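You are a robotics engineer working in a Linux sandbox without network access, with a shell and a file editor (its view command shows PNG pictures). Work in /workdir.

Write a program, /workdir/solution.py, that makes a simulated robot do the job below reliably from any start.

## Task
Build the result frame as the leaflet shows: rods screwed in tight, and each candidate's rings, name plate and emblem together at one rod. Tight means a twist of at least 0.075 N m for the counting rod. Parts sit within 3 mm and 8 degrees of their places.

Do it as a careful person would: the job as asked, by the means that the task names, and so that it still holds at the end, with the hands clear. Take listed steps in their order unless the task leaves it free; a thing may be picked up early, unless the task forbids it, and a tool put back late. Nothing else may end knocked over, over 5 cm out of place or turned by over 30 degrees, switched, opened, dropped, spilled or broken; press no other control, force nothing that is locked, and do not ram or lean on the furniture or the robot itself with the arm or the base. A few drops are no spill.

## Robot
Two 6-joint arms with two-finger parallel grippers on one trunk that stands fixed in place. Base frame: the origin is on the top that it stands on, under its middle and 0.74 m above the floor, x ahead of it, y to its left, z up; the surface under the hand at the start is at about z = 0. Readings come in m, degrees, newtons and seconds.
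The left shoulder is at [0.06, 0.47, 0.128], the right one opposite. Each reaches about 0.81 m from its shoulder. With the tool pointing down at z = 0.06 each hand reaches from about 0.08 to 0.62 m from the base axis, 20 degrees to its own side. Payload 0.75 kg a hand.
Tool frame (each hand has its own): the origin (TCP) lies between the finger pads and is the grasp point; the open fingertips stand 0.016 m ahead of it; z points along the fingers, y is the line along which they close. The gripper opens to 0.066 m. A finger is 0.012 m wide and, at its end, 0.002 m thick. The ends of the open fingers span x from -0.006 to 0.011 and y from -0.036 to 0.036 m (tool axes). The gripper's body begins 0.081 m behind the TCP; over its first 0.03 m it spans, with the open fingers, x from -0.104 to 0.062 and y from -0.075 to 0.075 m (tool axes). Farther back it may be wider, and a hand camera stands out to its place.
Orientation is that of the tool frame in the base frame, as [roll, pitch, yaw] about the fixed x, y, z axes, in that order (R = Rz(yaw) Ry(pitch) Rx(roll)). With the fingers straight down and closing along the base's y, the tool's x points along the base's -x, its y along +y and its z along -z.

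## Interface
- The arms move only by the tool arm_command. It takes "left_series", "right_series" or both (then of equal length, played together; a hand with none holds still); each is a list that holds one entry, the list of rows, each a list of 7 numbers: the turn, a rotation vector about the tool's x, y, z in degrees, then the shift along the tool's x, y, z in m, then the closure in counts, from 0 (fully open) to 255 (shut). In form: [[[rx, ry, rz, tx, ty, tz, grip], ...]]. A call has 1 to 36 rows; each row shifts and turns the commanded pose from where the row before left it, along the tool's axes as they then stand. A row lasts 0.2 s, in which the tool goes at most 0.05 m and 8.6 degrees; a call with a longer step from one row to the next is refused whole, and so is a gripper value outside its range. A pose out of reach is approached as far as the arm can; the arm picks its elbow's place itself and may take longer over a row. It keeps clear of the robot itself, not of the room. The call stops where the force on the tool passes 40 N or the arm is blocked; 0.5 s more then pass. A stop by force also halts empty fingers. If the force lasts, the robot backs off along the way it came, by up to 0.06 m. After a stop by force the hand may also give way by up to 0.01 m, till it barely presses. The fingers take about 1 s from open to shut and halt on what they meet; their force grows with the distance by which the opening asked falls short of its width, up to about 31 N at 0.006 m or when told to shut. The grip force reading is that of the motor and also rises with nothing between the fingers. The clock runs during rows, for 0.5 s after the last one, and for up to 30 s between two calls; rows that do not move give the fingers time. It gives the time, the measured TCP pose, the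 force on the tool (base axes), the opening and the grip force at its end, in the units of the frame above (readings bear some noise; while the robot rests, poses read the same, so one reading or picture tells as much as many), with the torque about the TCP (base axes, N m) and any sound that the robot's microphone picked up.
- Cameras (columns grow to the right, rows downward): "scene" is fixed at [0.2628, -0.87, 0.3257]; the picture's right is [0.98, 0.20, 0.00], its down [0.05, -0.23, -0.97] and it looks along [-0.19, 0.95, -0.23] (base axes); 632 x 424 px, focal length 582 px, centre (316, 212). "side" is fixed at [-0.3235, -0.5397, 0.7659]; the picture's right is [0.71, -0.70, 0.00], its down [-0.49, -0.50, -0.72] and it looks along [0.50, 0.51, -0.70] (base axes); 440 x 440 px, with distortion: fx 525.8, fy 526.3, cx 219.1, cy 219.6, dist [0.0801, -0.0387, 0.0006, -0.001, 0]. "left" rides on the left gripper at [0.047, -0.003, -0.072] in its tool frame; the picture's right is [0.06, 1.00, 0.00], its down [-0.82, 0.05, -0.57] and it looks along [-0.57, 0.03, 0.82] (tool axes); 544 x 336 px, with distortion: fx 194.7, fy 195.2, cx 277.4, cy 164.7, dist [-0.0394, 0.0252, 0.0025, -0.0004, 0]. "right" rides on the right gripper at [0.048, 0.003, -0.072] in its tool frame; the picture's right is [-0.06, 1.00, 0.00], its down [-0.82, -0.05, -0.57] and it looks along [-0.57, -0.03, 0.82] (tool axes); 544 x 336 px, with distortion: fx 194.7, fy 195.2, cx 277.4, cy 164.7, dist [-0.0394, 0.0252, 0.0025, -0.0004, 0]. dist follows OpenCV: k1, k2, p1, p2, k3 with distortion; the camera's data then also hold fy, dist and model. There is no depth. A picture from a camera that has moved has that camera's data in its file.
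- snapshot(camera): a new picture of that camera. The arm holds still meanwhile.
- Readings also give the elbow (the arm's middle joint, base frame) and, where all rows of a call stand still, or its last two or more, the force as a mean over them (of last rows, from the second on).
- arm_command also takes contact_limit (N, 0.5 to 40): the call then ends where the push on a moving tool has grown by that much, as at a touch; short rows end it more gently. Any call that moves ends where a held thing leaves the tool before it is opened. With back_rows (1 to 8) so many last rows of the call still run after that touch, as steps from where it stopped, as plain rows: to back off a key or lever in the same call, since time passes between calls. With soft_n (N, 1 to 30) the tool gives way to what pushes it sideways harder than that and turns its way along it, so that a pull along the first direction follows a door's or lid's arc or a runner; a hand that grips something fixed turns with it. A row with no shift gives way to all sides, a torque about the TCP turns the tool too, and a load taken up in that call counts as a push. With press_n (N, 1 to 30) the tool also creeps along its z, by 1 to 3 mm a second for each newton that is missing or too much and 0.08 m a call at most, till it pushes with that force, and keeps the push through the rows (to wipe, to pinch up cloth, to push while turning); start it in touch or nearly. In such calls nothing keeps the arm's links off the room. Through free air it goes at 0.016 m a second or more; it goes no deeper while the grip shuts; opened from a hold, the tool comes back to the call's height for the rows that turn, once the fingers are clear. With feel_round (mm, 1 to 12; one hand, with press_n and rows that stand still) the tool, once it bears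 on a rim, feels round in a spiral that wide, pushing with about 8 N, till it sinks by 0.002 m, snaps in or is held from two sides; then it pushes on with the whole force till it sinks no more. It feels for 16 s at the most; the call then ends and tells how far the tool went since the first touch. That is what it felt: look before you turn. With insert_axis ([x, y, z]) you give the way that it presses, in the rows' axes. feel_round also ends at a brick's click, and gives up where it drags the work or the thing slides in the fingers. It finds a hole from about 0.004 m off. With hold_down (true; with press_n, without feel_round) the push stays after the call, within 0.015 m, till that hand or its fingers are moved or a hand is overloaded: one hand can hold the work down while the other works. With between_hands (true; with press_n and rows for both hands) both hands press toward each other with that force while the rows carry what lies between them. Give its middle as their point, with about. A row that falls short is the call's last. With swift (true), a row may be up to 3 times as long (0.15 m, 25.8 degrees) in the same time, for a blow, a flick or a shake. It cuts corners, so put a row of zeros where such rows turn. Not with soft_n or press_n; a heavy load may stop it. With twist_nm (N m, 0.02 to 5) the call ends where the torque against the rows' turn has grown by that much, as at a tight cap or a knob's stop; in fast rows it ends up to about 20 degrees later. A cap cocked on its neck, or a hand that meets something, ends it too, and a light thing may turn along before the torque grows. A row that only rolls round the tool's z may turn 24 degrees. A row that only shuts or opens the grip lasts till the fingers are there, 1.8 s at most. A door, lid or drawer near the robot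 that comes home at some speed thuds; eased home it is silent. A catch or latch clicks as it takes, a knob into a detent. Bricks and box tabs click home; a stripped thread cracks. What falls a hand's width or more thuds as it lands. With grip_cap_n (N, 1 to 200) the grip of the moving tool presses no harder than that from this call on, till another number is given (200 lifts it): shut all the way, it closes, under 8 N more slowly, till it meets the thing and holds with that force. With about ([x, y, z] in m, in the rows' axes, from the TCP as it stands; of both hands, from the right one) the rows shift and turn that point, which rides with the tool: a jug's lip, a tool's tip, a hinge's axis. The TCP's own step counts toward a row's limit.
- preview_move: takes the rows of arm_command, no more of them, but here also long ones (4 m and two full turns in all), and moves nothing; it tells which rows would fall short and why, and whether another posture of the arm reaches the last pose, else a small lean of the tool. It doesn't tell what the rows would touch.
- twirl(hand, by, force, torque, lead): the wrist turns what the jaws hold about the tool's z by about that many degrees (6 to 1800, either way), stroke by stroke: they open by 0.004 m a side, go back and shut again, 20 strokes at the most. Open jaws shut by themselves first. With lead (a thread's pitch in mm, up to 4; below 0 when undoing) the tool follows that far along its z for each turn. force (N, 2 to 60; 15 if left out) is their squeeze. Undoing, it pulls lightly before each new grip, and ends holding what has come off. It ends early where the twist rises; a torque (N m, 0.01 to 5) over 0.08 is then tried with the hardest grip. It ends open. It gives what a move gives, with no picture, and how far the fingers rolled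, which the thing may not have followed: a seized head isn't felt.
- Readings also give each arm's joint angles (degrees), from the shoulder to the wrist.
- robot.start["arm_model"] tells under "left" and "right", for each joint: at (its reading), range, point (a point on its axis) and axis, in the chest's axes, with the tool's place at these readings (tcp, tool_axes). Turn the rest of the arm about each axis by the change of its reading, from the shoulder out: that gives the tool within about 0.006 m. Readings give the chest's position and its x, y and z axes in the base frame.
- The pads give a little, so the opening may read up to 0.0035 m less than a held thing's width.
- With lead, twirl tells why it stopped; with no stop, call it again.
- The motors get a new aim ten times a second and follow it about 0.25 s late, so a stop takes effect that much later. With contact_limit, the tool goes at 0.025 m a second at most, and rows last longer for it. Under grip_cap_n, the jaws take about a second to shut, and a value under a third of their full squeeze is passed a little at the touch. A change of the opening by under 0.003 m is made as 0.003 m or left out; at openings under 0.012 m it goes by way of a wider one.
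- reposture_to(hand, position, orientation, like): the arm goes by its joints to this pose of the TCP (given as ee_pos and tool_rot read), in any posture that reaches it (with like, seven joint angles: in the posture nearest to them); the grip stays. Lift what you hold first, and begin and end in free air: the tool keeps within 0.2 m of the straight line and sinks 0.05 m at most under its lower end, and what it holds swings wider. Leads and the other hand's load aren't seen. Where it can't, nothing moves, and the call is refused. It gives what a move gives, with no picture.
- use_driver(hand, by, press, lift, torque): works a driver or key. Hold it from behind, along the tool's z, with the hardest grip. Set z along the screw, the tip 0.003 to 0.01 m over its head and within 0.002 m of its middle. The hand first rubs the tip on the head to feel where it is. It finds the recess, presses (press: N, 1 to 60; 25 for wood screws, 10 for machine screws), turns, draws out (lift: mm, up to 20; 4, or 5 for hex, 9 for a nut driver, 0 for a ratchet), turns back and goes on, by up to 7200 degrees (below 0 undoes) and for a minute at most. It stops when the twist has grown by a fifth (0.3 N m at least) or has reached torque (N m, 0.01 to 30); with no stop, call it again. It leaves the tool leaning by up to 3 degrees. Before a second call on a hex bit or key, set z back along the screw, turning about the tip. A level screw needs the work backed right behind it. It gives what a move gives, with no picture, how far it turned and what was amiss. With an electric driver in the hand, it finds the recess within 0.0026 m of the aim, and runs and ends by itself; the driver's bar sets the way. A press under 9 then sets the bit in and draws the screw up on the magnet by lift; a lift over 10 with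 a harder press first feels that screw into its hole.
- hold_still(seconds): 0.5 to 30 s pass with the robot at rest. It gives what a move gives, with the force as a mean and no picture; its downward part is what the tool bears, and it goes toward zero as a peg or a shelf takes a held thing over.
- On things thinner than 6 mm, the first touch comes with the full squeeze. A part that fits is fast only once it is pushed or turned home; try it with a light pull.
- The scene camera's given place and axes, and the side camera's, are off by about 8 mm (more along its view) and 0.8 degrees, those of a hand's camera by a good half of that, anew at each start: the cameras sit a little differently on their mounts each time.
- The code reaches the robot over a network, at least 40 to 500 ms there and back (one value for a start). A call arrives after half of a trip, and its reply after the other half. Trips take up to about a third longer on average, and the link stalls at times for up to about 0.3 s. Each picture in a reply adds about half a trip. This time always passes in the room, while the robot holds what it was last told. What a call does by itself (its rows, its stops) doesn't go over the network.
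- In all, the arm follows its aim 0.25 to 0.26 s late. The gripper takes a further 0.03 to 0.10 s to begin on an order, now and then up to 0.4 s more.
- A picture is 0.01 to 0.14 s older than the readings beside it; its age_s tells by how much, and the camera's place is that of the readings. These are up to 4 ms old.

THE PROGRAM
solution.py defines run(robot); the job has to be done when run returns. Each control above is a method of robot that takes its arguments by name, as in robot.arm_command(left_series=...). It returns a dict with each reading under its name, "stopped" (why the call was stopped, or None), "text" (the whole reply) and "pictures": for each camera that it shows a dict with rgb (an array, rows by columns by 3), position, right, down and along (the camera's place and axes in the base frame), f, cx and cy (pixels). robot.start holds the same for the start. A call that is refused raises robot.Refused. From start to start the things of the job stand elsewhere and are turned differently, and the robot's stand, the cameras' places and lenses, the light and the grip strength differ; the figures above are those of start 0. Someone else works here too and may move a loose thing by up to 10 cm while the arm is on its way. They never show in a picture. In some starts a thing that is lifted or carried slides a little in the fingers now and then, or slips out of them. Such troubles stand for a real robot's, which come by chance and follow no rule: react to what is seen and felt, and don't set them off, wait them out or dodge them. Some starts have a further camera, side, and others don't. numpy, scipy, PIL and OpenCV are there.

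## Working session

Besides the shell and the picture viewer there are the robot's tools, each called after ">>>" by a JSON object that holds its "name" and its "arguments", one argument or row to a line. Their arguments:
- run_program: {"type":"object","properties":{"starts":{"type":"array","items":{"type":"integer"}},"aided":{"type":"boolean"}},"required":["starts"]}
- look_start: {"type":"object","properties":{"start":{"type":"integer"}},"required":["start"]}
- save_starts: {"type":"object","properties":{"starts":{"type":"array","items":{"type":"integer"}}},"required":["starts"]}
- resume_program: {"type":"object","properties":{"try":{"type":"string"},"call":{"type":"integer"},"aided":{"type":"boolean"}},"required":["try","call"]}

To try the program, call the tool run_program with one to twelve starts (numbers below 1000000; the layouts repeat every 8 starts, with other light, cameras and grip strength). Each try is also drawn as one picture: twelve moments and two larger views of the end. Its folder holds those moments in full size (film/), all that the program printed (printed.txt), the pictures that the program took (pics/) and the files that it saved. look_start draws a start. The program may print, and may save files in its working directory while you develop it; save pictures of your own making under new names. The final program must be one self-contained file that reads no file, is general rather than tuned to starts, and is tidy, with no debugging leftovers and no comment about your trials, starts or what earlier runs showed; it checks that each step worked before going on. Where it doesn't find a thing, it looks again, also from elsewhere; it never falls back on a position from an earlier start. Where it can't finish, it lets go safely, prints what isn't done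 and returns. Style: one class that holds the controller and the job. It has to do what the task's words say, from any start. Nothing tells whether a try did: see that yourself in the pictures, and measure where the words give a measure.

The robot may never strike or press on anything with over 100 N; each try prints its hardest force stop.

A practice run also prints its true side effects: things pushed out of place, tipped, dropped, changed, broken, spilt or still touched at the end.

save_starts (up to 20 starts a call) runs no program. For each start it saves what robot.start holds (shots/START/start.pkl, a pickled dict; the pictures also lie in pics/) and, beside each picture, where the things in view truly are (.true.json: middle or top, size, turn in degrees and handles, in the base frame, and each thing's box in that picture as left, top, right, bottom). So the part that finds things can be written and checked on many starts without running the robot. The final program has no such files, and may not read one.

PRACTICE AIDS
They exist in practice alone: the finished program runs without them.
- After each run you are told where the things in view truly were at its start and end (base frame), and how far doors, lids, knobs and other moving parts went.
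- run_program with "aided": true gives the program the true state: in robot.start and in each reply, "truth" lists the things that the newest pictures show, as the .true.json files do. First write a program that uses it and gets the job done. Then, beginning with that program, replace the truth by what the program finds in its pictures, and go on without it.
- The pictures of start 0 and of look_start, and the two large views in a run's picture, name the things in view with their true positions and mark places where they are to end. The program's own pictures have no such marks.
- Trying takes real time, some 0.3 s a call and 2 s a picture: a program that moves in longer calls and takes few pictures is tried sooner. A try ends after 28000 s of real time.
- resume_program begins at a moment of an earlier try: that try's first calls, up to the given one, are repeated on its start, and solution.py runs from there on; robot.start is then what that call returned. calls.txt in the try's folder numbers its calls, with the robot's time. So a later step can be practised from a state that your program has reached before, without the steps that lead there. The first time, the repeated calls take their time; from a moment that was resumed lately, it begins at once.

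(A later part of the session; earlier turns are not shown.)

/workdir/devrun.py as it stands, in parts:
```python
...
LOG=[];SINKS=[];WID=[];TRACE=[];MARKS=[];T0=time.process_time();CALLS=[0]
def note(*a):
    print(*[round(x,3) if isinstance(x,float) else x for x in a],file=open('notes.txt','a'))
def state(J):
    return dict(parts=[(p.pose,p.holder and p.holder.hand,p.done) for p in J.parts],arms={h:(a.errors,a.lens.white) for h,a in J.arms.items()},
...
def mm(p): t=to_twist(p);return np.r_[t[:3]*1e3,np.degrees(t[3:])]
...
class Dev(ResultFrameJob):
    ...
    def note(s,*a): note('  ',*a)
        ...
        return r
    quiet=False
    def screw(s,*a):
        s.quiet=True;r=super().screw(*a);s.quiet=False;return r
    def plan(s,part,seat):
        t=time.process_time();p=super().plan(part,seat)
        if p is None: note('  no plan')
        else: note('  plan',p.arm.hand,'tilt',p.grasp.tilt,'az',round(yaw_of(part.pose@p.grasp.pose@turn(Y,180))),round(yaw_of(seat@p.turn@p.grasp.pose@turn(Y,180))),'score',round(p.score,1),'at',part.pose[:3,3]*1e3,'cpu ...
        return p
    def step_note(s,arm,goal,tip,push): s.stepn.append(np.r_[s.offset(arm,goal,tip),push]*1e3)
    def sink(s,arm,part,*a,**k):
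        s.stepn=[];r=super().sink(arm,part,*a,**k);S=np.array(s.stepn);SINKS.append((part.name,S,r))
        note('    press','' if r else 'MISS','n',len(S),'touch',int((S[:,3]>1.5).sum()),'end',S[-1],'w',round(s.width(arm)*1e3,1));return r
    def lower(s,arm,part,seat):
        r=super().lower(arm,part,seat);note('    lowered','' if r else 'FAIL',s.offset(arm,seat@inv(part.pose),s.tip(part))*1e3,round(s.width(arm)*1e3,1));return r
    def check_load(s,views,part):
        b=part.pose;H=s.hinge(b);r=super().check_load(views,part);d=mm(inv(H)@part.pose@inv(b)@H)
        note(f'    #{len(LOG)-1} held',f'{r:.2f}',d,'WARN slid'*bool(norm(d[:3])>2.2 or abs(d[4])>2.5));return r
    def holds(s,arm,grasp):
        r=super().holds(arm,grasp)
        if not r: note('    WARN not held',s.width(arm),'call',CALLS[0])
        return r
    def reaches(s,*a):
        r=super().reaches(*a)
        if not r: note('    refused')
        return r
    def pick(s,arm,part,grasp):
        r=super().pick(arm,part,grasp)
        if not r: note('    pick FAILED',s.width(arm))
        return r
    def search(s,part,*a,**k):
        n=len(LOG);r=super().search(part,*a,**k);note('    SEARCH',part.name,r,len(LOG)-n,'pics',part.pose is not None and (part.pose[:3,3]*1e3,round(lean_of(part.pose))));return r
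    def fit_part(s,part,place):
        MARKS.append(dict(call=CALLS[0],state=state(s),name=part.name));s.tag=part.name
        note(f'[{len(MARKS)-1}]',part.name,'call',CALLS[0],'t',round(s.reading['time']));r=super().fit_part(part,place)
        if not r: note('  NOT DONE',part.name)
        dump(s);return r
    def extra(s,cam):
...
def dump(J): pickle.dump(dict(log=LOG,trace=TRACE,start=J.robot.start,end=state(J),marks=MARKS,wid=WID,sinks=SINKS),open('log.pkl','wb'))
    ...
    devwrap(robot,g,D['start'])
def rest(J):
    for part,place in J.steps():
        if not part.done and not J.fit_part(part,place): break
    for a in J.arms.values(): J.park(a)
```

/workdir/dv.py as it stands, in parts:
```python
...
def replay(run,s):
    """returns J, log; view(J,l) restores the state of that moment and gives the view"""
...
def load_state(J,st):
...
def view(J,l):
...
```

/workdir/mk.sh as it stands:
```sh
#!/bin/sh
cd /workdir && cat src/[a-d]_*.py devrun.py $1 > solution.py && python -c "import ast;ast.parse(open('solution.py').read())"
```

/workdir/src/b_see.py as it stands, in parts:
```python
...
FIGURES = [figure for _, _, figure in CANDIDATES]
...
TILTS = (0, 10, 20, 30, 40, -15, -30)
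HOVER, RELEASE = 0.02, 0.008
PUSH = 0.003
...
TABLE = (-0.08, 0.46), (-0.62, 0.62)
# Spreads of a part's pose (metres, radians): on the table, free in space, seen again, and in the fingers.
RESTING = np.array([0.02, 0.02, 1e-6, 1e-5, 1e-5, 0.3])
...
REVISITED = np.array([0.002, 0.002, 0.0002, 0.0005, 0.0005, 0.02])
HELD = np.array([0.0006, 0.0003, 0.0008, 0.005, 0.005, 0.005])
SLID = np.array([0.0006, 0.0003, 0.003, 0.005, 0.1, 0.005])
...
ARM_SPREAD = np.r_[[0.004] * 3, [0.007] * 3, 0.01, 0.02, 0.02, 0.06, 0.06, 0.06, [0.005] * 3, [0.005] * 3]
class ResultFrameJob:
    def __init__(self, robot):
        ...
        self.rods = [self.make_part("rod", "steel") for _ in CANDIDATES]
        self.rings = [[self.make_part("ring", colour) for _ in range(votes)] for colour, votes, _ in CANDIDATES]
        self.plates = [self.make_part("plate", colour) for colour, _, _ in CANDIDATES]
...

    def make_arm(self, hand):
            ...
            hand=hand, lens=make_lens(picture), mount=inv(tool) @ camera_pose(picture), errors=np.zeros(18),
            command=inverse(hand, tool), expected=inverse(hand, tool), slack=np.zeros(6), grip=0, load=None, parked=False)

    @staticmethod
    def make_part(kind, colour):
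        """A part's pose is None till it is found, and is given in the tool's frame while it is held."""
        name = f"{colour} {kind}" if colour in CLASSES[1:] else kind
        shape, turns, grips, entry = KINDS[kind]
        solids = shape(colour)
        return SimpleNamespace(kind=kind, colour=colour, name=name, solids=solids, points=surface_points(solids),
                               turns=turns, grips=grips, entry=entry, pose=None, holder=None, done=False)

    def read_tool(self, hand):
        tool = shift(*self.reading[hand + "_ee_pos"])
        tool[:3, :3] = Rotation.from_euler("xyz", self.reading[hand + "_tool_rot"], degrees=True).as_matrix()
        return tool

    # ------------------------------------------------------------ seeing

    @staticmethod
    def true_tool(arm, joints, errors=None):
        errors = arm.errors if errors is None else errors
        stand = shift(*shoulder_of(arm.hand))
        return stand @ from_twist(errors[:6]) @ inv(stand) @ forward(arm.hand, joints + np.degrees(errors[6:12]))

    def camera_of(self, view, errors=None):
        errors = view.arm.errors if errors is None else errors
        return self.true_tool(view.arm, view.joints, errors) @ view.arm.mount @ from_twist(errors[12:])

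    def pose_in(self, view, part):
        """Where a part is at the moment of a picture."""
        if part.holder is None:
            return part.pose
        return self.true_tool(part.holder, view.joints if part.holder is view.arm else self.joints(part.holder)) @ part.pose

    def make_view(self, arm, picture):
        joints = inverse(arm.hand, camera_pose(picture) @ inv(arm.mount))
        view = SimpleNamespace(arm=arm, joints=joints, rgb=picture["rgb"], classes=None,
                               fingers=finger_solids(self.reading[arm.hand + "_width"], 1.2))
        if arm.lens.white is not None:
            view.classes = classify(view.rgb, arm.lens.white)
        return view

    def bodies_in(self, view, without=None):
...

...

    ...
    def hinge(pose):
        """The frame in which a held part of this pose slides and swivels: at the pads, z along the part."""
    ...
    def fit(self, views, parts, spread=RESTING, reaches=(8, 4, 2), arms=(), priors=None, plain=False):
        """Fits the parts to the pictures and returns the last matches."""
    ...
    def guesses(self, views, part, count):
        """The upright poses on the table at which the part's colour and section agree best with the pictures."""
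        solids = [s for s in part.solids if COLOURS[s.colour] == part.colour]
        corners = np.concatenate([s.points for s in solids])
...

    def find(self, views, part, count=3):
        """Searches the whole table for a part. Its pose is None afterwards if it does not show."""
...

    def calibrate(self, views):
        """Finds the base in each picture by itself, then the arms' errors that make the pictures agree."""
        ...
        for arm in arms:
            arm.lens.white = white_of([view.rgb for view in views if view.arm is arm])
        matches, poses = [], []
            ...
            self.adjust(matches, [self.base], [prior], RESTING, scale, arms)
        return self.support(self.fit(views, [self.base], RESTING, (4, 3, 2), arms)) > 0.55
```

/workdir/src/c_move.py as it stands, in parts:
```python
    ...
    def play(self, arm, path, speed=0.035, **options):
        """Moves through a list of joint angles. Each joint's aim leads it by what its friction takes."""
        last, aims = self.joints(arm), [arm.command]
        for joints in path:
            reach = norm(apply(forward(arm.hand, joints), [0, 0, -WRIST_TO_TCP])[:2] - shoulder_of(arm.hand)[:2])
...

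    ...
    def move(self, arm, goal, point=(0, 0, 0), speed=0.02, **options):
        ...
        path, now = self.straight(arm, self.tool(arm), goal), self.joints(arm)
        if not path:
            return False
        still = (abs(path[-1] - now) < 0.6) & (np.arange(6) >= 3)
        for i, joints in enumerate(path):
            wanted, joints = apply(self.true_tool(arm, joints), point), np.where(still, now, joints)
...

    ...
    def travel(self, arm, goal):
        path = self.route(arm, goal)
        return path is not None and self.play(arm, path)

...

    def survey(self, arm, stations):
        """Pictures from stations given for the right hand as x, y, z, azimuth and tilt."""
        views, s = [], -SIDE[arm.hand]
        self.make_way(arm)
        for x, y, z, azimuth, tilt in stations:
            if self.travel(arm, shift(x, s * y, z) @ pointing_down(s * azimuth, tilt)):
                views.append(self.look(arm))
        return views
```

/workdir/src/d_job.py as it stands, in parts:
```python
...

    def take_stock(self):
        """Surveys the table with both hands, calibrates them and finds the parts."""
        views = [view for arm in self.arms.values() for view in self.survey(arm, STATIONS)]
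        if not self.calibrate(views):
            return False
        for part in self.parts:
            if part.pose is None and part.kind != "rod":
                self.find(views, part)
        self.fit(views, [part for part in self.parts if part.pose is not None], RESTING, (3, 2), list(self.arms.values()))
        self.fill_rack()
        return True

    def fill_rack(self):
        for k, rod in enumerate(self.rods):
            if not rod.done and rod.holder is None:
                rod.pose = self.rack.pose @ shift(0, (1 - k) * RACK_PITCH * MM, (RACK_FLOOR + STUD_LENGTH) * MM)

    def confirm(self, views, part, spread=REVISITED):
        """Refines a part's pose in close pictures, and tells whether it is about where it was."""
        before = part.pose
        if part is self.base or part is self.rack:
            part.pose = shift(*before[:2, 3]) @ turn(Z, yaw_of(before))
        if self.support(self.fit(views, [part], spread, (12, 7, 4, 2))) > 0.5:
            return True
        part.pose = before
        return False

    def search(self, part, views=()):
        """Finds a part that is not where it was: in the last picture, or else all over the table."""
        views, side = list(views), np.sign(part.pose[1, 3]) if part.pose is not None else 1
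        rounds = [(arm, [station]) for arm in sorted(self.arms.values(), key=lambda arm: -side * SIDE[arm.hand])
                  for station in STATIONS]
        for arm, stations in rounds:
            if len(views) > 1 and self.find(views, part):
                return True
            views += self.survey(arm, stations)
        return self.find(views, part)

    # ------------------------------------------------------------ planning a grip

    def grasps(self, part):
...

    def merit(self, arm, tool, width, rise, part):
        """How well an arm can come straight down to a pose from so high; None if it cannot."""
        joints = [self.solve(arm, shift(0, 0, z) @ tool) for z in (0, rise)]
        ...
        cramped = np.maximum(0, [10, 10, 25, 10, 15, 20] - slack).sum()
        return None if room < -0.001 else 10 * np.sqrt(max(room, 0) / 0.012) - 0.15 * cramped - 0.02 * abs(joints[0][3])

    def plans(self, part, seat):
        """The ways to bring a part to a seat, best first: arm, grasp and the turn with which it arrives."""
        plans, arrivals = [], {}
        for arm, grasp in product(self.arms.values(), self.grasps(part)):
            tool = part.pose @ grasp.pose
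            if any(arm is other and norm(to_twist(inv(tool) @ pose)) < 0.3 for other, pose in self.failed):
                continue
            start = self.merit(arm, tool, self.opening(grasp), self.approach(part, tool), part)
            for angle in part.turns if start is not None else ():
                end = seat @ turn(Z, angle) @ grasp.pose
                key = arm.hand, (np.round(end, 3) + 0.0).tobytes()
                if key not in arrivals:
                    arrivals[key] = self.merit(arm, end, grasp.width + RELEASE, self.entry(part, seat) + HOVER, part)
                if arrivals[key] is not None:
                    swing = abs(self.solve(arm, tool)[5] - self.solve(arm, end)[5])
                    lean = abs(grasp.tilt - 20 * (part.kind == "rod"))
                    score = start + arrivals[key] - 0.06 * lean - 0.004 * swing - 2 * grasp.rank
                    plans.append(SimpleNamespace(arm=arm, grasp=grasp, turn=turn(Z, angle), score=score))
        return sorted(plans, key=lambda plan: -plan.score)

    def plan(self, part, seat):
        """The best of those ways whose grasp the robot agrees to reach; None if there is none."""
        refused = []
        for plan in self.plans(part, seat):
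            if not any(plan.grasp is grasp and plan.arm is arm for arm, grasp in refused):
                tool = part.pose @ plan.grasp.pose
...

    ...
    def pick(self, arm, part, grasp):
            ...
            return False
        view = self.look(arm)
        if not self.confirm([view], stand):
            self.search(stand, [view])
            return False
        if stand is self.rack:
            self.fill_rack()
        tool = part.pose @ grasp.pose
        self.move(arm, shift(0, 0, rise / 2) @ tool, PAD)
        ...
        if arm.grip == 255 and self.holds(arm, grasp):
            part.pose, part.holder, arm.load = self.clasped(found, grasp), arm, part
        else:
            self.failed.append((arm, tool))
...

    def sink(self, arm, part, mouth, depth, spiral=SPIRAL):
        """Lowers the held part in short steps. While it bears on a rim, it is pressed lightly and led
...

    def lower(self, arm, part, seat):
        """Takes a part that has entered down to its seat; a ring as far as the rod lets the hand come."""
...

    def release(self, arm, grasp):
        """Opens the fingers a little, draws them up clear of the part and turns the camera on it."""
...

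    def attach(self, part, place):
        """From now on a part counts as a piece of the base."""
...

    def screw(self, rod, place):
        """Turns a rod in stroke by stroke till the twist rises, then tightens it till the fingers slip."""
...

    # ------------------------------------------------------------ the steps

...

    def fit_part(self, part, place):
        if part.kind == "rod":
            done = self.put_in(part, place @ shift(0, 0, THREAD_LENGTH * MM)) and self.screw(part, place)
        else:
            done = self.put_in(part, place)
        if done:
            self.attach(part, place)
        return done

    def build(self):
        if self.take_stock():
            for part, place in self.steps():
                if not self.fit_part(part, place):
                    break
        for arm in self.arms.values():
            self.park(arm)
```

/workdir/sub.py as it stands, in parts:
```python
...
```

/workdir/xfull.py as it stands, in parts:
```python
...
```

```bash
cd /workdir && grep -h -A1 "lowered" runs/018_start*/notes.txt | grep -v '^--' | tr -s ' ' | paste - - | cut -c1-150; grep -h "held" runs/018_start*/notes.txt | tr -s ' ' | cut -c1-70 | head -30; python - <<'E'
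from dv import *
for s in (0,1,2,4,5,6,7,9):
    D=pickle.load(open(f'runs/017_start{s}/log.pkl','rb'))
    print(s,[np.round(abs(e/ARM_SPREAD).max(),1) for e,w in D['marks'][0]['state']['arms'].values()], round(yaw_of(D['marks'][0]['state']['parts'][1][0])),round(yaw_of(D['marks'][0]['state']['parts'][0][0])))
E
```

```text
 lowered [ 0.1 0.5 -0.8] 12.9	 #27 held 0.90 [ 0.5 -0.1 0.2 0. 0. 0. ] 
 lowered [ 0.4 0.6 -0.4] 12.9	 #42 held 0.80 [-0. 0. 0.3 0. -0.1 -0. ] 
 lowered [-0.4 -0.3 0.2] 10.5	 #47 held 0.78 [ 0.3 0. 0. -0.1 0. 0. ] 
 lowered [ 0.3 -0.2 0.1] 10.5	 #54 held 0.86 [ 0.1 -0.1 -0.1 -0. 0. 0. ] 
 lowered [ 0.6 -0.1 0.7] 10.5	 #59 held 0.87 [ 0. -0.1 0. 0.3 0.1 0. ] 
 lowered [-0.1 0.3 -0.6] 12.9	 #27 held 0.91 [ 0.1 -0. 0. -0. 0. -0. ] 
 lowered [-0.1 0. -0.8] 55.1	 #42 held 0.93 [ 0. -0. 0. 0. -0. 0.] 
 lowered [-0.4 0. 0.3] 10.7	 #47 held 0.83 [ 0.2 0. 0. 0. 0. -0. ] 
 lowered [-0.4 -0.5 0.3] 10.7	 #54 held 0.82 [ 0.1 0. -0. -0.1 -0. 0. ] 
 lowered [1.6 0.6 0.6] 10.9	 #59 held 0.78 [-0. -0. -0.3 0.2 -0.1 -0. ] 
 #16 held 0.89 [ 0.6 0.1 -0. -0. 0.1 -0. ] 
 #18 held 0.82 [ 0.2 -0. -0.1 -0. -2.1 0.1] 
 #20 held 0.78 [ 0.1 0. -0.7 -0. -4.4 0.1] WARN slid
 #22 held 0.81 [-0.1 0.1 0.3 0.1 -0.1 -0. ] 
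 #24 held 0.83 [-0. -0. -0. 0. -0.1 -0. ] 
 #26 held 0.86 [ 0.3 0.1 0. -0. -12.3 -0.1] WARN slid
 #27 held 0.90 [ 0.5 -0.1 0.2 0. 0. 0. ] 
 #31 held 0.83 [ 1. 0.1 0.4 -0.1 -0. 0. ] 
 #33 held 0.80 [ 0.2 0. -0.2 -0. -1.1 -0. ] 
 #35 held 0.85 [-0.2 -0.1 0.1 -0.1 -0.2 0.1] 
 #37 held 0.76 [ 0.1 0.1 -0.5 0. -4.5 -0. ] WARN slid
 #39 held 0.81 [ 0. 0. -0. -0. 0. 0.] 
 #41 held 0.82 [-0.1 -0. 0.1 -0. -0. 0. ] 
 #42 held 0.80 [-0. 0. 0.3 0. -0.1 -0. ] 
 #46 held 0.85 [ 0.1 0.2 -0.5 -0.2 -0. 0. ] 
 #47 held 0.78 [ 0.3 0. 0. -0.1 0. 0. ] 
 #51 held 0.81 [-0.2 0.1 -0.6 0.3 0.1 0. ] 
 #53 held 0.77 [-0. 0.2 0.1 -0.2 0. -0. ] 
 #54 held 0.86 [ 0.1 -0.1 -0.1 -0. 0. 0. ] 
 #58 held 0.92 [ 0.2 0.1 0.3 -0.4 0.1 0. ] 
 #59 held 0.87 [ 0. -0.1 0. 0.3 0.1 0. ] 
 #16 held 0.90 [ 0.4 0.1 -0.4 -0. 0.1 -0. ] 
 #18 held 0.95 [-0. 0. -0. 0.1 -0.1 -0.1] 
 #20 held 0.89 [ 0. 0. 0.1 0. 2.5 -0.1] WARN slid
 #22 held 0.94 [ 0. -0. 0. 0. 0.1 -0.1] 
 #24 held 0.94 [-0. -0. -0. 0. 0.1 -0. ] 
 #26 held 0.86 [ 0.2 0.1 -0.1 -0. -6. 0.1] WARN slid
 #27 held 0.91 [ 0.1 -0. 0. -0. 0. -0. ] 
 #31 held 0.91 [-0.1 0.1 -2. 0.1 -0.4 -0. ] 
 #33 held 0.96 [ 0.1 0. -0.3 0. -0.2 -0. ] 
0 [np.float64(1.1), np.float64(1.6)] 11 1
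1 [np.float64(1.1), np.float64(1.9)] 5 -3
2 [np.float64(2.8), np.float64(1.4)] -24 -4
4 [np.float64(1.6), np.float64(1.2)] -13 -9
5 [np.float64(1.4), np.float64(1.2)] 6 4
6 [np.float64(1.3), np.float64(1.3)] -22 0
7 [np.float64(0.7), np.float64(1.3)] -13 7
9 [np.float64(2.7), np.float64(1.5)] 5 -3
```

```bash
cd /workdir && cat > /tmp/ed1.py <<'E'
import sys;sys.path.insert(0,'/workdir')
from sub import *
between(B,'HOVER, RELEASE =','# Spreads of a part','''HOVER, RELEASE = 0.026, 0.008
# How far the arm's aim may lie below a part that bears on a rim, and where a part is tried if it does not go in.
PUSH = 0.003
TRIES = [(0, 0)] * 3 + [tuple(point * MM) for radius, count in ((0.7, 3), (1.7, 6), (2.5, 6)) for point in circle(radius, count)]
TIGHT = 0.075
# Where the right hand looks over the table from: x, y, z, azimuth and tilt. The left hand mirrors it.
STATIONS = [(0.30, -0.38, 0.24, -45, 15), (0.25, -0.38, 0.24, -90, 0), (0.25, -0.22, 0.25, 0, 4),
            (0.20, -0.20, 0.25, 0, -12), (0.15, -0.22, 0.25, 0, -28), (0.18, -0.14, 0.25, 90, -15),
            (0.20, -0.04, 0.20, 170, -8), (0.19, 0.0, 0.18, 90, 20), (0.17, -0.03, 0.18, 20, -5)]
MORE_STATIONS = [(0.10, -0.22, 0.24, -135, 0), (0.32, -0.25, 0.24, -90, 0), (0.12, -0.22, 0.24, 135, 0)]
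TABLE = (-0.08, 0.46), (-0.62, 0.62)
''')
sub(B,"# Spreads of a part's pose (metres, radians): on the table, free in space, seen again, and in the fingers.",
"# Spreads of a part's pose (metres, radians): on the table, free in space, seen again, in its seat,\n# firm in the fingers, and slid in them.")
sub(B,"HELD = np.array","SEATED = np.array([0.0006, 0.0006, 0.0003, 0.003, 0.003, 0.01])\nHELD = np.array")
sub(B,'''name=name, solids=solids, points=surface_points(solids),
                               turns=turns, grips=grips, entry=entry, pose=None, holder=None, done=False)''',
'''name=name, solids=solids, bare=solids,
                               points=surface_points(solids), turns=turns, grips=grips, entry=entry,
                               pose=None, holder=None, slot=None, done=False)''')
sub(B,'''        self.rings = [[''','''        for k, rod in enumerate(self.rods):
            rod.slot = shift(0, (1 - k) * RACK_PITCH * MM, (RACK_FLOOR + STUD_LENGTH) * MM)
        self.rings = [[''')
sub(B,"solids = [s for s in part.solids if COLOURS[s.colour] == part.colour]","solids = [s for s in part.bare if COLOURS[s.colour] == part.colour]")
between(B,"    def find(self","    def calibrate",'''    def find(self, views, part):
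        """Looks for a part all over the table in these pictures, and tells whether it shows."""
        before, best, best_support = part.pose, None, 0.55
        quarters = (0, 90) if part.kind in FIGURES else (0,)
        for guess in [pose @ turn(Z, angle) for pose in self.guesses(views, part, 4) for angle in quarters]:
            part.pose = guess
            support = self.support(self.fit(views, [part]))
            if support > best_support + 0.05 and not self.overlaps(part):
                best, best_support = part.pose, support
            if best_support > 0.85:
                break
        part.pose = before if best is None else best
        return best is not None

    def overlaps(self, part):
        middle = apply(part.pose, part.bare[0].centre)
        return any(depth_in(other.solids, apply(inv(other.pose), middle)) < 0.003 for other in self.parts
                   if other is not part and other.pose is not None and other.holder is None and other.slot is None)

''')
sub(B,'''            arm.lens.white = white_of(''','''            arm.errors = np.zeros(18)
            arm.lens.white = white_of(''')
sub(B,'''        return self.support(self.fit(views, [self.base], RESTING, (4, 3, 2), arms)) > 0.55''',
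'''        matches = self.fit(views, [self.base], RESTING, (4, 3, 2), arms)
        return all(self.support([m for m in matches if m.view.arm is arm]) > 0.55
                   and (abs(arm.errors) < 5 * ARM_SPREAD).all() for arm in arms)''')
sub(C,'''        last, aims = self.joints(arm), [arm.command]
''','''        if not path:
            return False
        last, aims = self.joints(arm), [arm.command]
''')
sub(C,'''        path = self.route(arm, goal)
        return path is not None and self.play(arm, path)''','''        return self.play(arm, self.route(arm, goal))''')
between(C,"    def survey(",None,'''    def survey(self, arm, stations):
        """Pictures from stations given for the right hand as x, y, z, azimuth and tilt, raised above the frame."""
        views, s = [], -SIDE[arm.hand]
        top = max(solid.points[:, 2].max() for solid in self.base.solids)
        self.make_way(arm)
        for x, y, z, azimuth, tilt in stations:
            pose = pointing_down(s * azimuth, tilt)
            lowest = apply(pose, self.hand_points(self.width(arm), arm.load))[:, 2].min()
            if self.travel(arm, shift(x, s * y, max(z, top + 0.025 - lowest)) @ pose):
                views.append(self.look(arm))
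        return views
''')
between(D,"    def take_stock(","    # ------------------------------------------------------------ planning a grip",'''    def take_stock(self):
        """Surveys the table with both hands, calibrates them and finds the parts."""
        for lift in (0, 0.02, 0.04):
            stations = [(x, y, z + lift, azimuth, tilt) for x, y, z, azimuth, tilt in STATIONS]
            views = [view for arm in self.arms.values() for view in self.survey(arm, stations)]
            if self.calibrate(views):
                break
            self.base.pose = None
        else:
            raise RuntimeError("the base does not show clearly")
        missing = [part for part in self.parts if part.pose is None and part.slot is None and not self.find(views, part)]
        found = [part for part in self.parts if part.pose is not None]
        self.fit(views, found, RESTING, (3, 2), list(self.arms.values()))
        for part in missing:
            self.search(part)
        if self.rack.pose is None:
            raise RuntimeError("the rack is nowhere to be seen")
        self.fill_rack()

    def fill_rack(self):
        for rod in self.rods:
            if not rod.done and rod.holder is None:
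                rod.pose = self.rack.pose @ rod.slot

    def confirm(self, views, part):
        """Refines the pose of a part on the table in close pictures, and tells whether it shows there."""
        before = part.pose
        part.pose = shift(*before[:2, 3]) @ turn(Z, yaw_of(before))
        if self.support(self.fit(views, [part], REVISITED, (12, 7, 4, 2))) > (0.4 if part is self.base else 0.5):
            return True
        part.pose = before
        return False

    def search(self, part, views=()):
        """Looks for a part round where it was last, then all over the table. Tells whether it was found."""
        views, self.failed = list(views), []
        x, y = (0.2, 0.2) if part.pose is None else part.pose[:2, 3]
        near, far = sorted(self.arms.values(), key=lambda arm: -y * SIDE[arm.hand])
        around_it = [(x, -abs(y), 0.24, azimuth, 0) for azimuth in (0, 90, -90) if part.pose is not None]
        rounds = list(product([near], around_it)) + list(product([near, far], STATIONS + MORE_STATIONS))
        for arm, station in rounds:
            views += self.survey(arm, [station])
            if len(views) > 1 and self.find(views, part):
                return True
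        return False

    def locate(self, views, part):
        """Makes sure where a part is, and tells whether that is still where it was thought to be."""
        before = part.pose
        seen = self.confirm(views, part)
        if not seen and not self.search(part, views):
            raise RuntimeError(f"the {part.name} is nowhere to be seen")
        if part is self.rack:
            self.fill_rack()
        return seen and norm(part.pose[:3, 3] - before[:3, 3]) < 0.005

''')
sub(D,'''    def merit(self, arm, tool, width, rise, part):
        """How well an arm can come straight down to a pose from so high; None if it cannot."""''','''    def merit(self, arm, tool, width, rise, part, graze=0.001):
        """How well an arm can come straight down to a pose from so high; None if it cannot."""''')
sub(D,"return None if room < -0.001 else","return None if room < -graze else")
between(D,"    def plans(","    def plan(",'''    def plans(self, part, seat):
        """The ways to bring a part to a seat, best first: arm, grasp and the turn with which it arrives.
        The last ones have no turn: they only serve to put it somewhere handier."""
        plans, arrivals = [], {}
        for arm, grasp in product(self.arms.values(), self.grasps(part)):
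            tool = part.pose @ grasp.pose
            if any(arm is other and norm(to_twist(inv(tool) @ pose)) < 0.3 for other, pose in self.failed):
                continue
            start = self.merit(arm, tool, self.opening(grasp), self.approach(part, tool), part)
            if start is None:
                continue
            start -= 0.06 * abs(grasp.tilt - 20 * (part.kind == "rod")) + 2 * grasp.rank
            plans.append(SimpleNamespace(arm=arm, grasp=grasp, turn=None, score=start - 100))
            for angle in part.turns:
                end = seat @ turn(Z, angle) @ grasp.pose
                key = arm.hand, (np.round(end, 3) + 0.0).tobytes()
                if key not in arrivals:
                    arrivals[key] = self.merit(arm, end, grasp.width + RELEASE, self.entry(part, seat) + HOVER, part)
                if arrivals[key] is not None:
                    swing = abs(self.solve(arm, tool)[5] - self.solve(arm, end)[5])
                    score = start + arrivals[key] - 0.004 * swing
                    plans.append(SimpleNamespace(arm=arm, grasp=grasp, turn=turn(Z, angle), score=score))
        return sorted(plans, key=lambda plan: -plan.score)

''')
sub(D,'''        view = self.look(arm)
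        if not self.confirm([view], stand):
            self.search(stand, [view])
            return False
        if stand is self.rack:
            self.fill_rack()
''','''        if not self.locate([self.look(arm)], stand):
            return False
''')
sub(D,'''            part.pose, part.holder, arm.load = self.clasped(found, grasp), arm, part
''','''            part.pose, part.holder, arm.load, arm.grasp = self.clasped(found, grasp), arm, part, grasp
''')
sub(B,"slack=np.zeros(6), grip=0, load=None, parked=False)","slack=np.zeros(6),\n            grip=0, load=None, grasp=None, parked=False)")
between(D,"    def sink(","    def lower(",'''    @staticmethod
    def tip(part):
        """The middle of a held part's lower end, in the tool's frame."""
        return apply(part.pose, [0, 0, part.points[:, 2].min()])

    def aim(self, arm, part, place):
        """Holds the part over its place and looks at both from two heights. Tells whether it can go in."""
        for _ in range(4):
            seat, views = self.base.pose @ place, []
            goal, entry = seat @ inv(part.pose), self.entry(part, seat)
            if self.merit(arm, goal, arm.grasp.width + RELEASE, entry + HOVER / 2, part, graze=0.004) is None:
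                return False
            for height in (HOVER, HOVER / 2):
                above = shift(0, 0, entry + height) @ goal
                go = self.move if norm(self.offset(arm, above)[:2]) < 0.02 else self.travel
                go(arm, above)
                if not self.holds(arm, arm.grasp) or norm(self.offset(arm, above)) > 0.02:
                    return False
                views.append(self.look(arm))
            self.check_load(views, part)
            if self.locate(views, self.base) and norm(self.offset(arm, seat @ inv(part.pose), self.tip(part))[:2]) < 0.006:
                return True
        return False

    def sink(self, arm, part, mouth, depth):
        """Lowers the held part in short steps till it is so far below the mouth or bears on something,
        which it presses only lightly. Returns how far below the mouth it got."""
        tip, goal, free = self.tip(part), mouth @ inv(part.pose), []
        for height in (0.007, 0.0045, 0.0025):
            self.move(arm, shift(0, 0, height) @ goal, tip)
            free.append(self.lag(arm, tip))
        off, stalls = self.offset(arm, goal, tip), 0
        for _ in range(20):
            push, guided = self.lag(arm, tip) - np.mean(free), off[2] < -0.0025
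            self.step_note(arm, goal, tip, push)
            if off[2] < -depth or stalls == 3:
                break
            allowed = PUSH * (2 if guided or off[2] > 0.0015 else 1)
            self.move(arm, shift(*off[:2] * guided, off[2] - np.clip(allowed - push, 0.0003, 0.002)) @ goal, tip)
            before, off = off, self.offset(arm, goal, tip)
            stalls = stalls + 1 if push > allowed / 2 and before[2] - off[2] < 0.0003 else 0
        self.relax(arm)
        return -off[2]

    def entered(self, arm, part, mouth):
        """Looks how far the whole of the held part has got below the mouth."""
        self.check_load([self.look(arm)], part)
        way = apply(mouth, part.points) - apply(self.tool(arm) @ part.pose, part.points)
        return way[:, 2].min() if norm(way.mean(0)[:2]) < 0.005 else 0

    def insert(self, arm, part, place):
        """Brings the held part to its place on the base and lowers it in, trying round about till it goes."""
        depth, sunk = 0.0025 if part.kind == "rod" else 0.0055, 0
        for count, aside in enumerate(TRIES):
            if (count % 3 == 0 or sunk > depth / 2) and not self.aim(arm, part, place):
                return False
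            seat = self.base.pose @ place
            mouth = shift(0, 0, self.entry(part, seat)) @ seat
            sunk = self.sink(arm, part, shift(*aside) @ mouth, depth)
            if sunk > depth:
                self.lower(arm, part, seat)
            if not self.holds(arm, arm.grasp):
                return False
            if sunk > depth / 2 and self.entered(arm, part, mouth) > depth:
                return True
        return False

''')
between(D,"    def release(","    def attach(",'''    def release(self, arm):
        """Opens the fingers a little, draws them up clear of the part and turns the camera on it."""
        part, tool = arm.load, self.tool(arm)
        part.pose, part.holder, arm.load = tool @ part.pose, None, None
        self.set_grip(arm, arm.grasp.width + RELEASE)
        top = max(apply(part.pose, part.points)[:, 2].max(), (BASE_TOP + ROD_LENGTH) * MM)
        rise = top - apply(tool, self.finger_points)[:, 2].min() + 0.02
        self.play(arm, self.climb(arm, tool, tool[2, 3] + rise) or self.straight(arm, tool, shift(0, 0, rise) @ tool), 0.02)
        self.set_grip(arm, 0.066)
        if lean_of(tool) > 15:
            self.travel(arm, tool @ shift(0, 0, rise / tool[2, 2]))

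    def spots(self, arm, part):
        """Where a held part can be put away, best first: a rod in the rack, anything else on a free spot."""
        if part.slot is not None:
            return [self.rack.pose @ part.slot @ turn(Z, angle) for angle in part.turns]
        places = sorted(product(np.arange(0.1, 0.35, 0.03), np.arange(0.15, 0.36, 0.03)),
                        key=lambda place: np.hypot(place[0] - 0.22, place[1] - 0.2))
        spots = [shift(x, y * SIDE[arm.hand]) @ turn(Z, angle) for x, y in places for angle in (0, 180, 90, 270)]
        return (spot for spot in spots if self.clearance(apply(spot, part.points)) > 0.025)

    def put_away(self, arm):
        """Empties a hand: sets down what it holds, or notes where that slipped out."""
        part = arm.load
        for spot in self.spots(arm, part):
            goal = spot @ inv(part.pose)
            if not self.holds(arm, arm.grasp):
                break
            if self.merit(arm, goal, arm.grasp.width + RELEASE, 0.06, part) is not None:
                if self.travel(arm, shift(0, 0, 0.06) @ goal) and self.lower(arm, part, spot):
                    self.release(arm)
                    part.pose = spot
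                    return True
        if self.holds(arm, arm.grasp):
            raise RuntimeError(f"there is no room to set the {part.name} down")
        part.pose, part.holder, arm.load = shift(*self.tool(arm)[:2, 3]), None, None
        self.set_grip(arm, 0.066)
        return False

    def is_seated(self, arm, part, place):
        """Looks whether a part sits in its place on the base, and if in doubt again from round about."""
        x, y = (self.base.pose @ place)[:2, 3]
        for station in [None] + [(x, -SIDE[arm.hand] * y, 0.2, azimuth, 15) for azimuth in (90, 45, 135)]:
            views = self.survey(arm, [station]) if station else [self.look(arm)]
            if views and self.confirm(views, self.base):
                part.pose = self.base.pose @ place
                support = self.support(self.fit(views, [part], SEATED, (4, 2, 2)))
                off = inv(self.base.pose @ place) @ part.pose
                if support > (0.45 if part.kind == "ring" else 0.35) and norm(off[:3, 3]) < 0.0025 and lean_of(off) < 5:
                    return True
        return False

    def put_in(self, part, place):
        """Takes a part from where it is to its place on the base, trying again where that fails."""
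        self.failed, lost = [], part.pose is None
        for _ in range(8):
            if lost and (part.slot is not None or not self.search(part)):
                raise RuntimeError(f"the {part.name} is nowhere to be seen")
            plan, lost = self.plan(part, self.base.pose @ place), False
            if plan is None:
                raise RuntimeError(f"no hand can take the {part.name}")
            arm = plan.arm
            if not self.pick(arm, part, plan.grasp):
                continue
            if plan.turn is None or not self.insert(arm, part, place @ plan.turn):
                lost = not self.put_away(arm)
                continue
            self.release(arm)
            if part.kind == "rod" or self.is_seated(arm, part, place @ plan.turn):
                return
            if not self.search(part):
                print(f"The {part.name} went in and is not on the table, but it does not show well in its place.")
                return
        raise RuntimeError(f"the {part.name} does not go in")

''')
between(D,"    def screw(","    # ------------------------------------------------------------ the steps",'''    def run_in(self, arm, loose):
        """One stroke with a gripped rod, which ends early where the twist rises over those of a loose rod.
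        Returns the angle turned and whether it rose."""
        turned = 0
        while turned < 300:
            twist, turned = self.roll(arm, 30), turned + 30
            if len(loose) < 10 or twist < np.median(loose) + 0.05:
                loose.append(twist)
                continue
            twist, turned = np.mean([self.roll(arm, 5) for _ in range(3)]), turned + 15
            if twist > np.median(loose) + 0.05:
                return turned, True
        return turned, False

    def screw(self, rod, place):
        """Turns a rod in stroke by stroke till the twist rises, then tightens it till the fingers slip."""
        stand = self.base.pose @ place @ shift(0, 0, 0.08)
        arm = self.arms["left" if stand[1, 3] > 0 else "right"]
        joints = self.solve(arm, stand @ pointing_down(0))
        if joints is None:
            raise RuntimeError("a rod stands out of reach")
        azimuth = 150 - SIDE[arm.hand] * joints[5]
        self.make_way(arm)
        self.set_grip(arm, 0.028)
        for _ in range(3):
            self.travel(arm, self.base.pose @ place @ shift(0, 0, 0.15) @ pointing_down(azimuth))
            if self.locate([self.look(arm)], self.base):
                break
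        loose, twists, seated = [], [], False
        for _ in range(30):
            gripped = self.grip_rod(arm, rod, place, azimuth, 0.0025 if seated else 0.001)
            if seated:
                twists.append(np.mean([self.roll(arm, 6) for _ in range(4)]) - np.median(loose))
                turned, seated = 24, twists[-1] > TIGHT / 2
            else:
                twists = []
                turned, seated = self.run_in(arm, loose)
            self.set_grip(arm, 0.028)
            self.roll(arm, -turned)
            self.stroke_note(turned, seated, loose, twists)
            tight = len(twists) > 1 and np.mean(twists[-2:]) > TIGHT
            if tight or len(twists) > 5 or not gripped:
                break
        self.move(arm, shift(0, 0, 0.06) @ self.tool(arm))
        if not (gripped and seated):
            raise RuntimeError("a rod does not screw home")
        if not tight:
            print(f"A rod is home, but the fingers slip on it at a twist of {np.mean(twists):.3f} N m.")

''')
between(D,"    def fit_part(",None,'''    def fit_part(self, part, place):
        if part.kind == "rod":
            self.put_in(part, place @ shift(0, 0, THREAD_LENGTH * MM))
            self.screw(part, place)
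        else:
            self.put_in(part, place)
        self.attach(part, place)

    def clear_hands(self):
        for arm in self.arms.values():
            if arm.load:
                self.put_away(arm)
            self.park(arm)

    def build(self):
        try:
            self.take_stock()
            for part, place in self.steps():
                self.fit_part(part, place)
        except (RuntimeError, self.robot.Refused) as trouble:
            print(f"Stopped: {trouble}.")
        self.clear_hands()
        undone = [part.name for part, _ in self.steps() if not part.done]
        print("Not done: " + ", ".join(undone) if undone else "The result frame is built.")
''')
E
python /tmp/ed1.py && grep -h "base" runs/017_start*/notes.txt | awk '{print $3,$4}' | sort -n | head -8
```

```text
FAIL 0.25
FAIL 0.39
FAIL 0.42
FAIL 0.44
FAIL 0.49
0.53 [-0.3
0.56 [
0.56 [
```

```bash
cd /workdir && grep -H -B2 "base FAIL" runs/017_start*/notes.txt | tr -s ' ' | cut -c1-130
```

```text
runs/017_start2/notes.txt- #29 base 0.87 [ 0.1 0.3 0.1 -0. -0. 0.1]
runs/017_start2/notes.txt- #29 rod FAIL 0.44 [ 0. 0. 0. -0. -0. 0.]
runs/017_start2/notes.txt: #31 base FAIL 0.49 [ 0. 0. 0. 0. -0. 0.]
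--
runs/017_start5/notes.txt- press -4.1 n 7 before [2.6 1.7 5.6] after [ 3.8 -0.3 4.2] w 54.8
runs/017_start5/notes.txt- #112 held 0.77 [ 0. 0. 0. -0. -0. 0.] 
runs/017_start5/notes.txt: #112 base FAIL 0.42 [ 0. 0. 0. 0. -0. 0.]
--
runs/017_start9/notes.txt- press 2.9 n 3 before [-1.1 -1.9 4.8] after [ 0.7 0. -2.9] w 10.7
runs/017_start9/notes.txt- #16 held 0.74 [-2.2 0. 1.5 0.2 -3.8 -0. ] WARN slid
runs/017_start9/notes.txt: #16 base FAIL 0.39 [ 0. 0. 0. -0. 0. -0.]
runs/017_start9/notes.txt- press 3.2 n 6 before [0. 1.1 2.2] after [ 0.7 0.8 -1.7] w 10.7
runs/017_start9/notes.txt- #17 held 0.67 [-7.1 -0.1 0.6 0. -5.9 -0. ] WARN slid
runs/017_start9/notes.txt: #17 base FAIL 0.25 [ 0. 0. 0. -0. 0. -0.]
runs/017_start9/notes.txt- press -13.8 n 1 before [-1.1 4.1 21.9] after [ 2.6 10.3 6.7] w 10.7
runs/017_start9/notes.txt- #18 held 0.69 [-0. -0. 0. -0. 0. -0.] 
runs/017_start9/notes.txt: #18 base FAIL 0.44 [ 0. 0. 0. -0. 0. -0.]
```

```bash
cd /workdir && NEXT=1 COLS=1 python v1.py 17 2 1.3 None 31 && cp tmp/a.png tmp/a1.png && NEXT=1 COLS=1 python v1.py 17 5 1.3 None 112 && cp tmp/a.png tmp/a2.png && NEXT=1 COLS=2 python v1.py 17 9 1.3 None 16 17 && python - <<'E'
import cv2,numpy as np
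a,b,c=[cv2.imread(f'/workdir/tmp/{n}.png') for n in('a1','a2','a')]
t=np.hstack([a,b]);w=min(t.shape[1],c.shape[1]);cv2.imwrite('/workdir/tmp/a.png',np.vstack([t[:,:w],c[:,:w]]))
E
```

```text
(no output)
```

View /workdir/tmp/a.png

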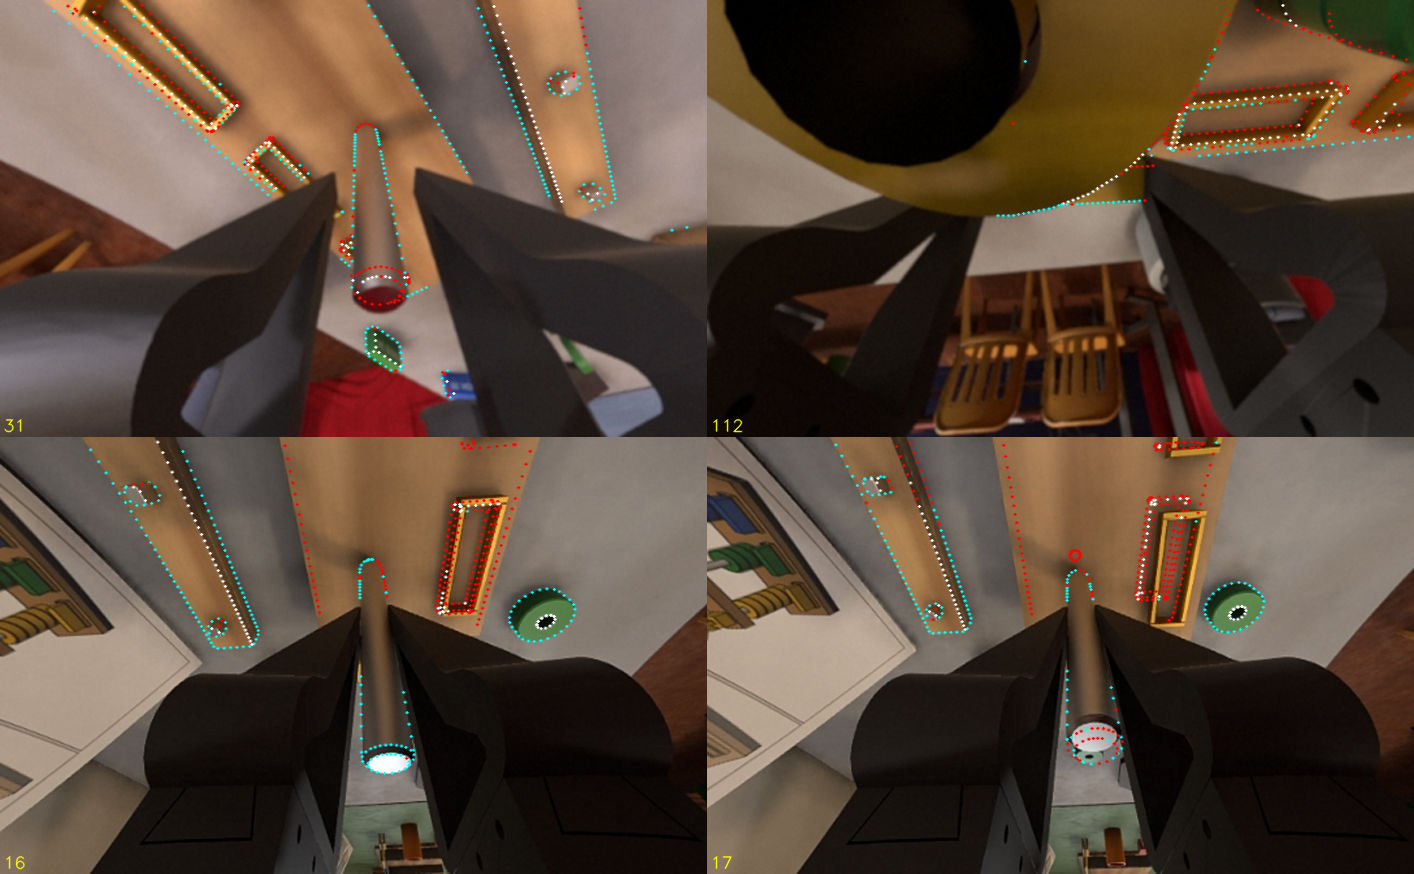

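```bash
cd /workdir && cat > /tmp/ed2.py <<'E'
import sys;sys.path.insert(0,'/workdir')
from sub import *
sub(D,'''        for _ in range(4):
            seat, views =''','''        for attempt in range(3):
            seat, views =''')
sub(D,'''            if self.locate(views, self.base) and norm(self.offset(arm, seat @ inv(part.pose), self.tip(part))[:2]) < 0.006:
''','''            (self.confirm if attempt else self.locate)(views, self.base)
            if norm(self.offset(arm, self.base.pose @ place @ inv(part.pose), self.tip(part))[:2]) < 0.006:
''')
between(D,"    def is_seated(","    def put_in(",'''    def is_seated(self, arm, part, place):
        """Looks whether a part sits in its place on the base, and if in doubt again from round about."""
        x, y = (self.base.pose @ place)[:2, 3] * [1, -SIDE[arm.hand]]
        stations = [(x - 0.09 * np.cos(a), y - 0.09 * np.sin(a), 0.2, np.degrees(a), 10) for a in (0.8, 1.6, 2.4)]
        for station in [None] + stations:
            views = self.survey(arm, [station]) if station else [self.look(arm)]
            self.confirm(views, self.base)
            part.pose = self.base.pose @ place
            support = self.support(self.fit(views, [part], SEATED, (4, 2, 2)))
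            off = inv(self.base.pose @ place) @ part.pose
            if support > (0.45 if part.kind == "ring" else 0.35) and norm(off[:3, 3]) < 0.0025 and lean_of(off) < 5:
                return True
        return False

''')
V='/workdir/devrun.py'
between(V,"    quiet=False","    def holds(",'''    quiet=False
    def screw(s,*a):
        s.quiet=True;s.strokes=[]
        try: return super().screw(*a)
        finally: s.quiet=False;note('   screw',' '.join(s.strokes).replace('300 ','.'),'|',s.loose_txt)
    loose_txt=''
    def stroke_note(s,turned,seated,loose,twists):
        s.strokes.append(f'<{twists[-1]*1e3:.0f}>' if twists else f'{turned}'+'!'*bool(seated));s.loose_txt=f'{np.median(loose)*1e3:.0f}'
    def plan(s,part,seat):
        t=time.process_time();p=super().plan(part,seat)
        if p is None: note('  no plan')
        else: note('  plan',p.arm.hand,'RELAY'*(p.turn is None),'tilt',p.grasp.tilt,'w',round(p.grasp.width*1e3),'az',round(yaw_of(part.pose@p.grasp.pose@turn(Y,180))),p.turn is not None and round(yaw_of(seat@p.turn@p.grasp.pose@turn(Y,180))),'score',round(p.score,1),'at',part.pose[:3,3]*1e3,'call',CALLS[0])
        return p
    def step_note(s,arm,goal,tip,push): s.stepn.append(np.r_[s.offset(arm,goal,tip),push]*1e3)
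    def sink(s,arm,part,mouth,depth):
        s.stepn=[];r=super().sink(arm,part,mouth,depth);S=np.array(s.stepn);SINKS.append((part.name,S,r))
        note('    press','' if r>depth else 'MISS','n',len(S),'end',S[-1]);return r
    def lower(s,arm,part,seat):
        r=super().lower(arm,part,seat);note('    lowered','' if r else 'FAIL',s.offset(arm,seat@inv(part.pose),s.tip(part))*1e3,round(s.width(arm)*1e3,1));return r
    def entered(s,*a):
        r=super().entered(*a);note('    entered',round(r*1e3,1));return r
    def aim(s,*a):
        r=super().aim(*a)
        if not r: note('    aim FAIL call',CALLS[0])
        return r
    def put_away(s,arm):
        r=super().put_away(arm);note('    WARN put away',r,'call',CALLS[0]);return r
    def is_seated(s,arm,part,place):
        n=len(LOG);s.quiet=True;r=super().is_seated(arm,part,place);s.quiet=False
        note(f'    #{n} seated','' if r else 'FAIL','WARN looks'*(len(LOG)-n>1),len(LOG)-n,f'{s.last:.2f}',mm(inv(s.base.pose@place)@part.pose));return r
    def calibrate(s,views):
        r=super().calibrate(views);note('calibrate','' if r else 'FAIL',len(views),f'{s.last:.2f}');return r
    def check_load(s,views,part):
        b=part.pose;H=s.hinge(b);r=super().check_load(views,part);d=mm(inv(H)@part.pose@inv(b)@H)
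        note(f'    #{len(LOG)-1} held',f'{r:.2f}',d,'slid'*bool(norm(d[:3])>2.2 or abs(d[4])>2.5),'WARN weak'*bool(r<.45));return r
''')
sub(V,'''r=super().fit_part(part,place)
        if not r: note('  NOT DONE',part.name)
        dump(s);return r''','''dump(s);super().fit_part(part,place)''')
sub(V,'''def state(J):''','''import builtins
def print(*a,**k):
    builtins.print(*a,**k)
    if 'file' not in k and 'is built' not in str(a): note('  WARN says',*a)
def state(J):''')
between(V,"def rest(J):",None,'''def rest(J):
    try:
        for part,place in J.steps():
            if not part.done: J.fit_part(part,place)
    except RuntimeError as e: print(e)
    J.clear_hands()
''')
E
python /tmp/ed2.py && cat > pl1.py <<'E'
# plans for all parts, from the state after the survey
from dv import *
for s in (0,1,2,4,5,6,7,9):
    J,L=replay(17,s);load_state(J,J.D['marks'][0]['state']);J.reading=L[13]['r'];o=[]
    for part,place in J.steps():
        if part.pose is None: o.append('?');continue
        pl=place@shift(0,0,THREAD_LENGTH*MM) if part.kind=='rod' else place
        P=J.plans(part,J.base.pose@pl);o.append(f'{P[0].arm.hand[0]}{P[0].score:.0f}' if P else 'X');J.attach(part,place)
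    print(s,' '.join(o))
E
time python pl1.py
```

```text
0 r18 r18 r19 l14 l16 l17 l17 l17 l13 l16 l15 l13 l15 r8 r17 r16 l11 r14 r17 r18
1 r18 r18 r18 l12 l16 l17 l17 l17 r14 l16 l16 l13 l15 r14 r17 r17 l20 r15 r17 r15
2 r18 r18 r18 l14 l16 l17 l17 l16 l13 l16 l16 l13 l15 r9 r15 r-92 l20 r16 r16 r18
4 r18 r18 r19 l14 l16 l17 l17 l17 l14 l16 l16 l13 l15 r9 r17 r13 l20 r15 r17 r18
5 r18 r19 r18 l12 l16 l17 l16 l17 l13 l16 l15 l13 l14 r11 r17 r16 l20 r14 r17 r17
6 r18 r18 r19 l14 l16 l17 l17 l16 l13 l16 l16 l13 l15 r8 r17 r13 l20 r15 r16 r15
7 r18 r18 r18 l14 l16 l17 l17 l16 l13 l15 l17 l13 l15 r16 r12 r17 l19 r16 r17 r15
9 r18 r18 r18 l12 l16 l17 l15 l17 r14 l16 l16 l13 l15 r14 r17 r17 l20 r15 r17 r14
real	2m51.405s
user	2m51.069s
sys	0m0.296s
```

```bash
cd /workdir && ./mk.sh xfull.py
```

```text
(no output)
```

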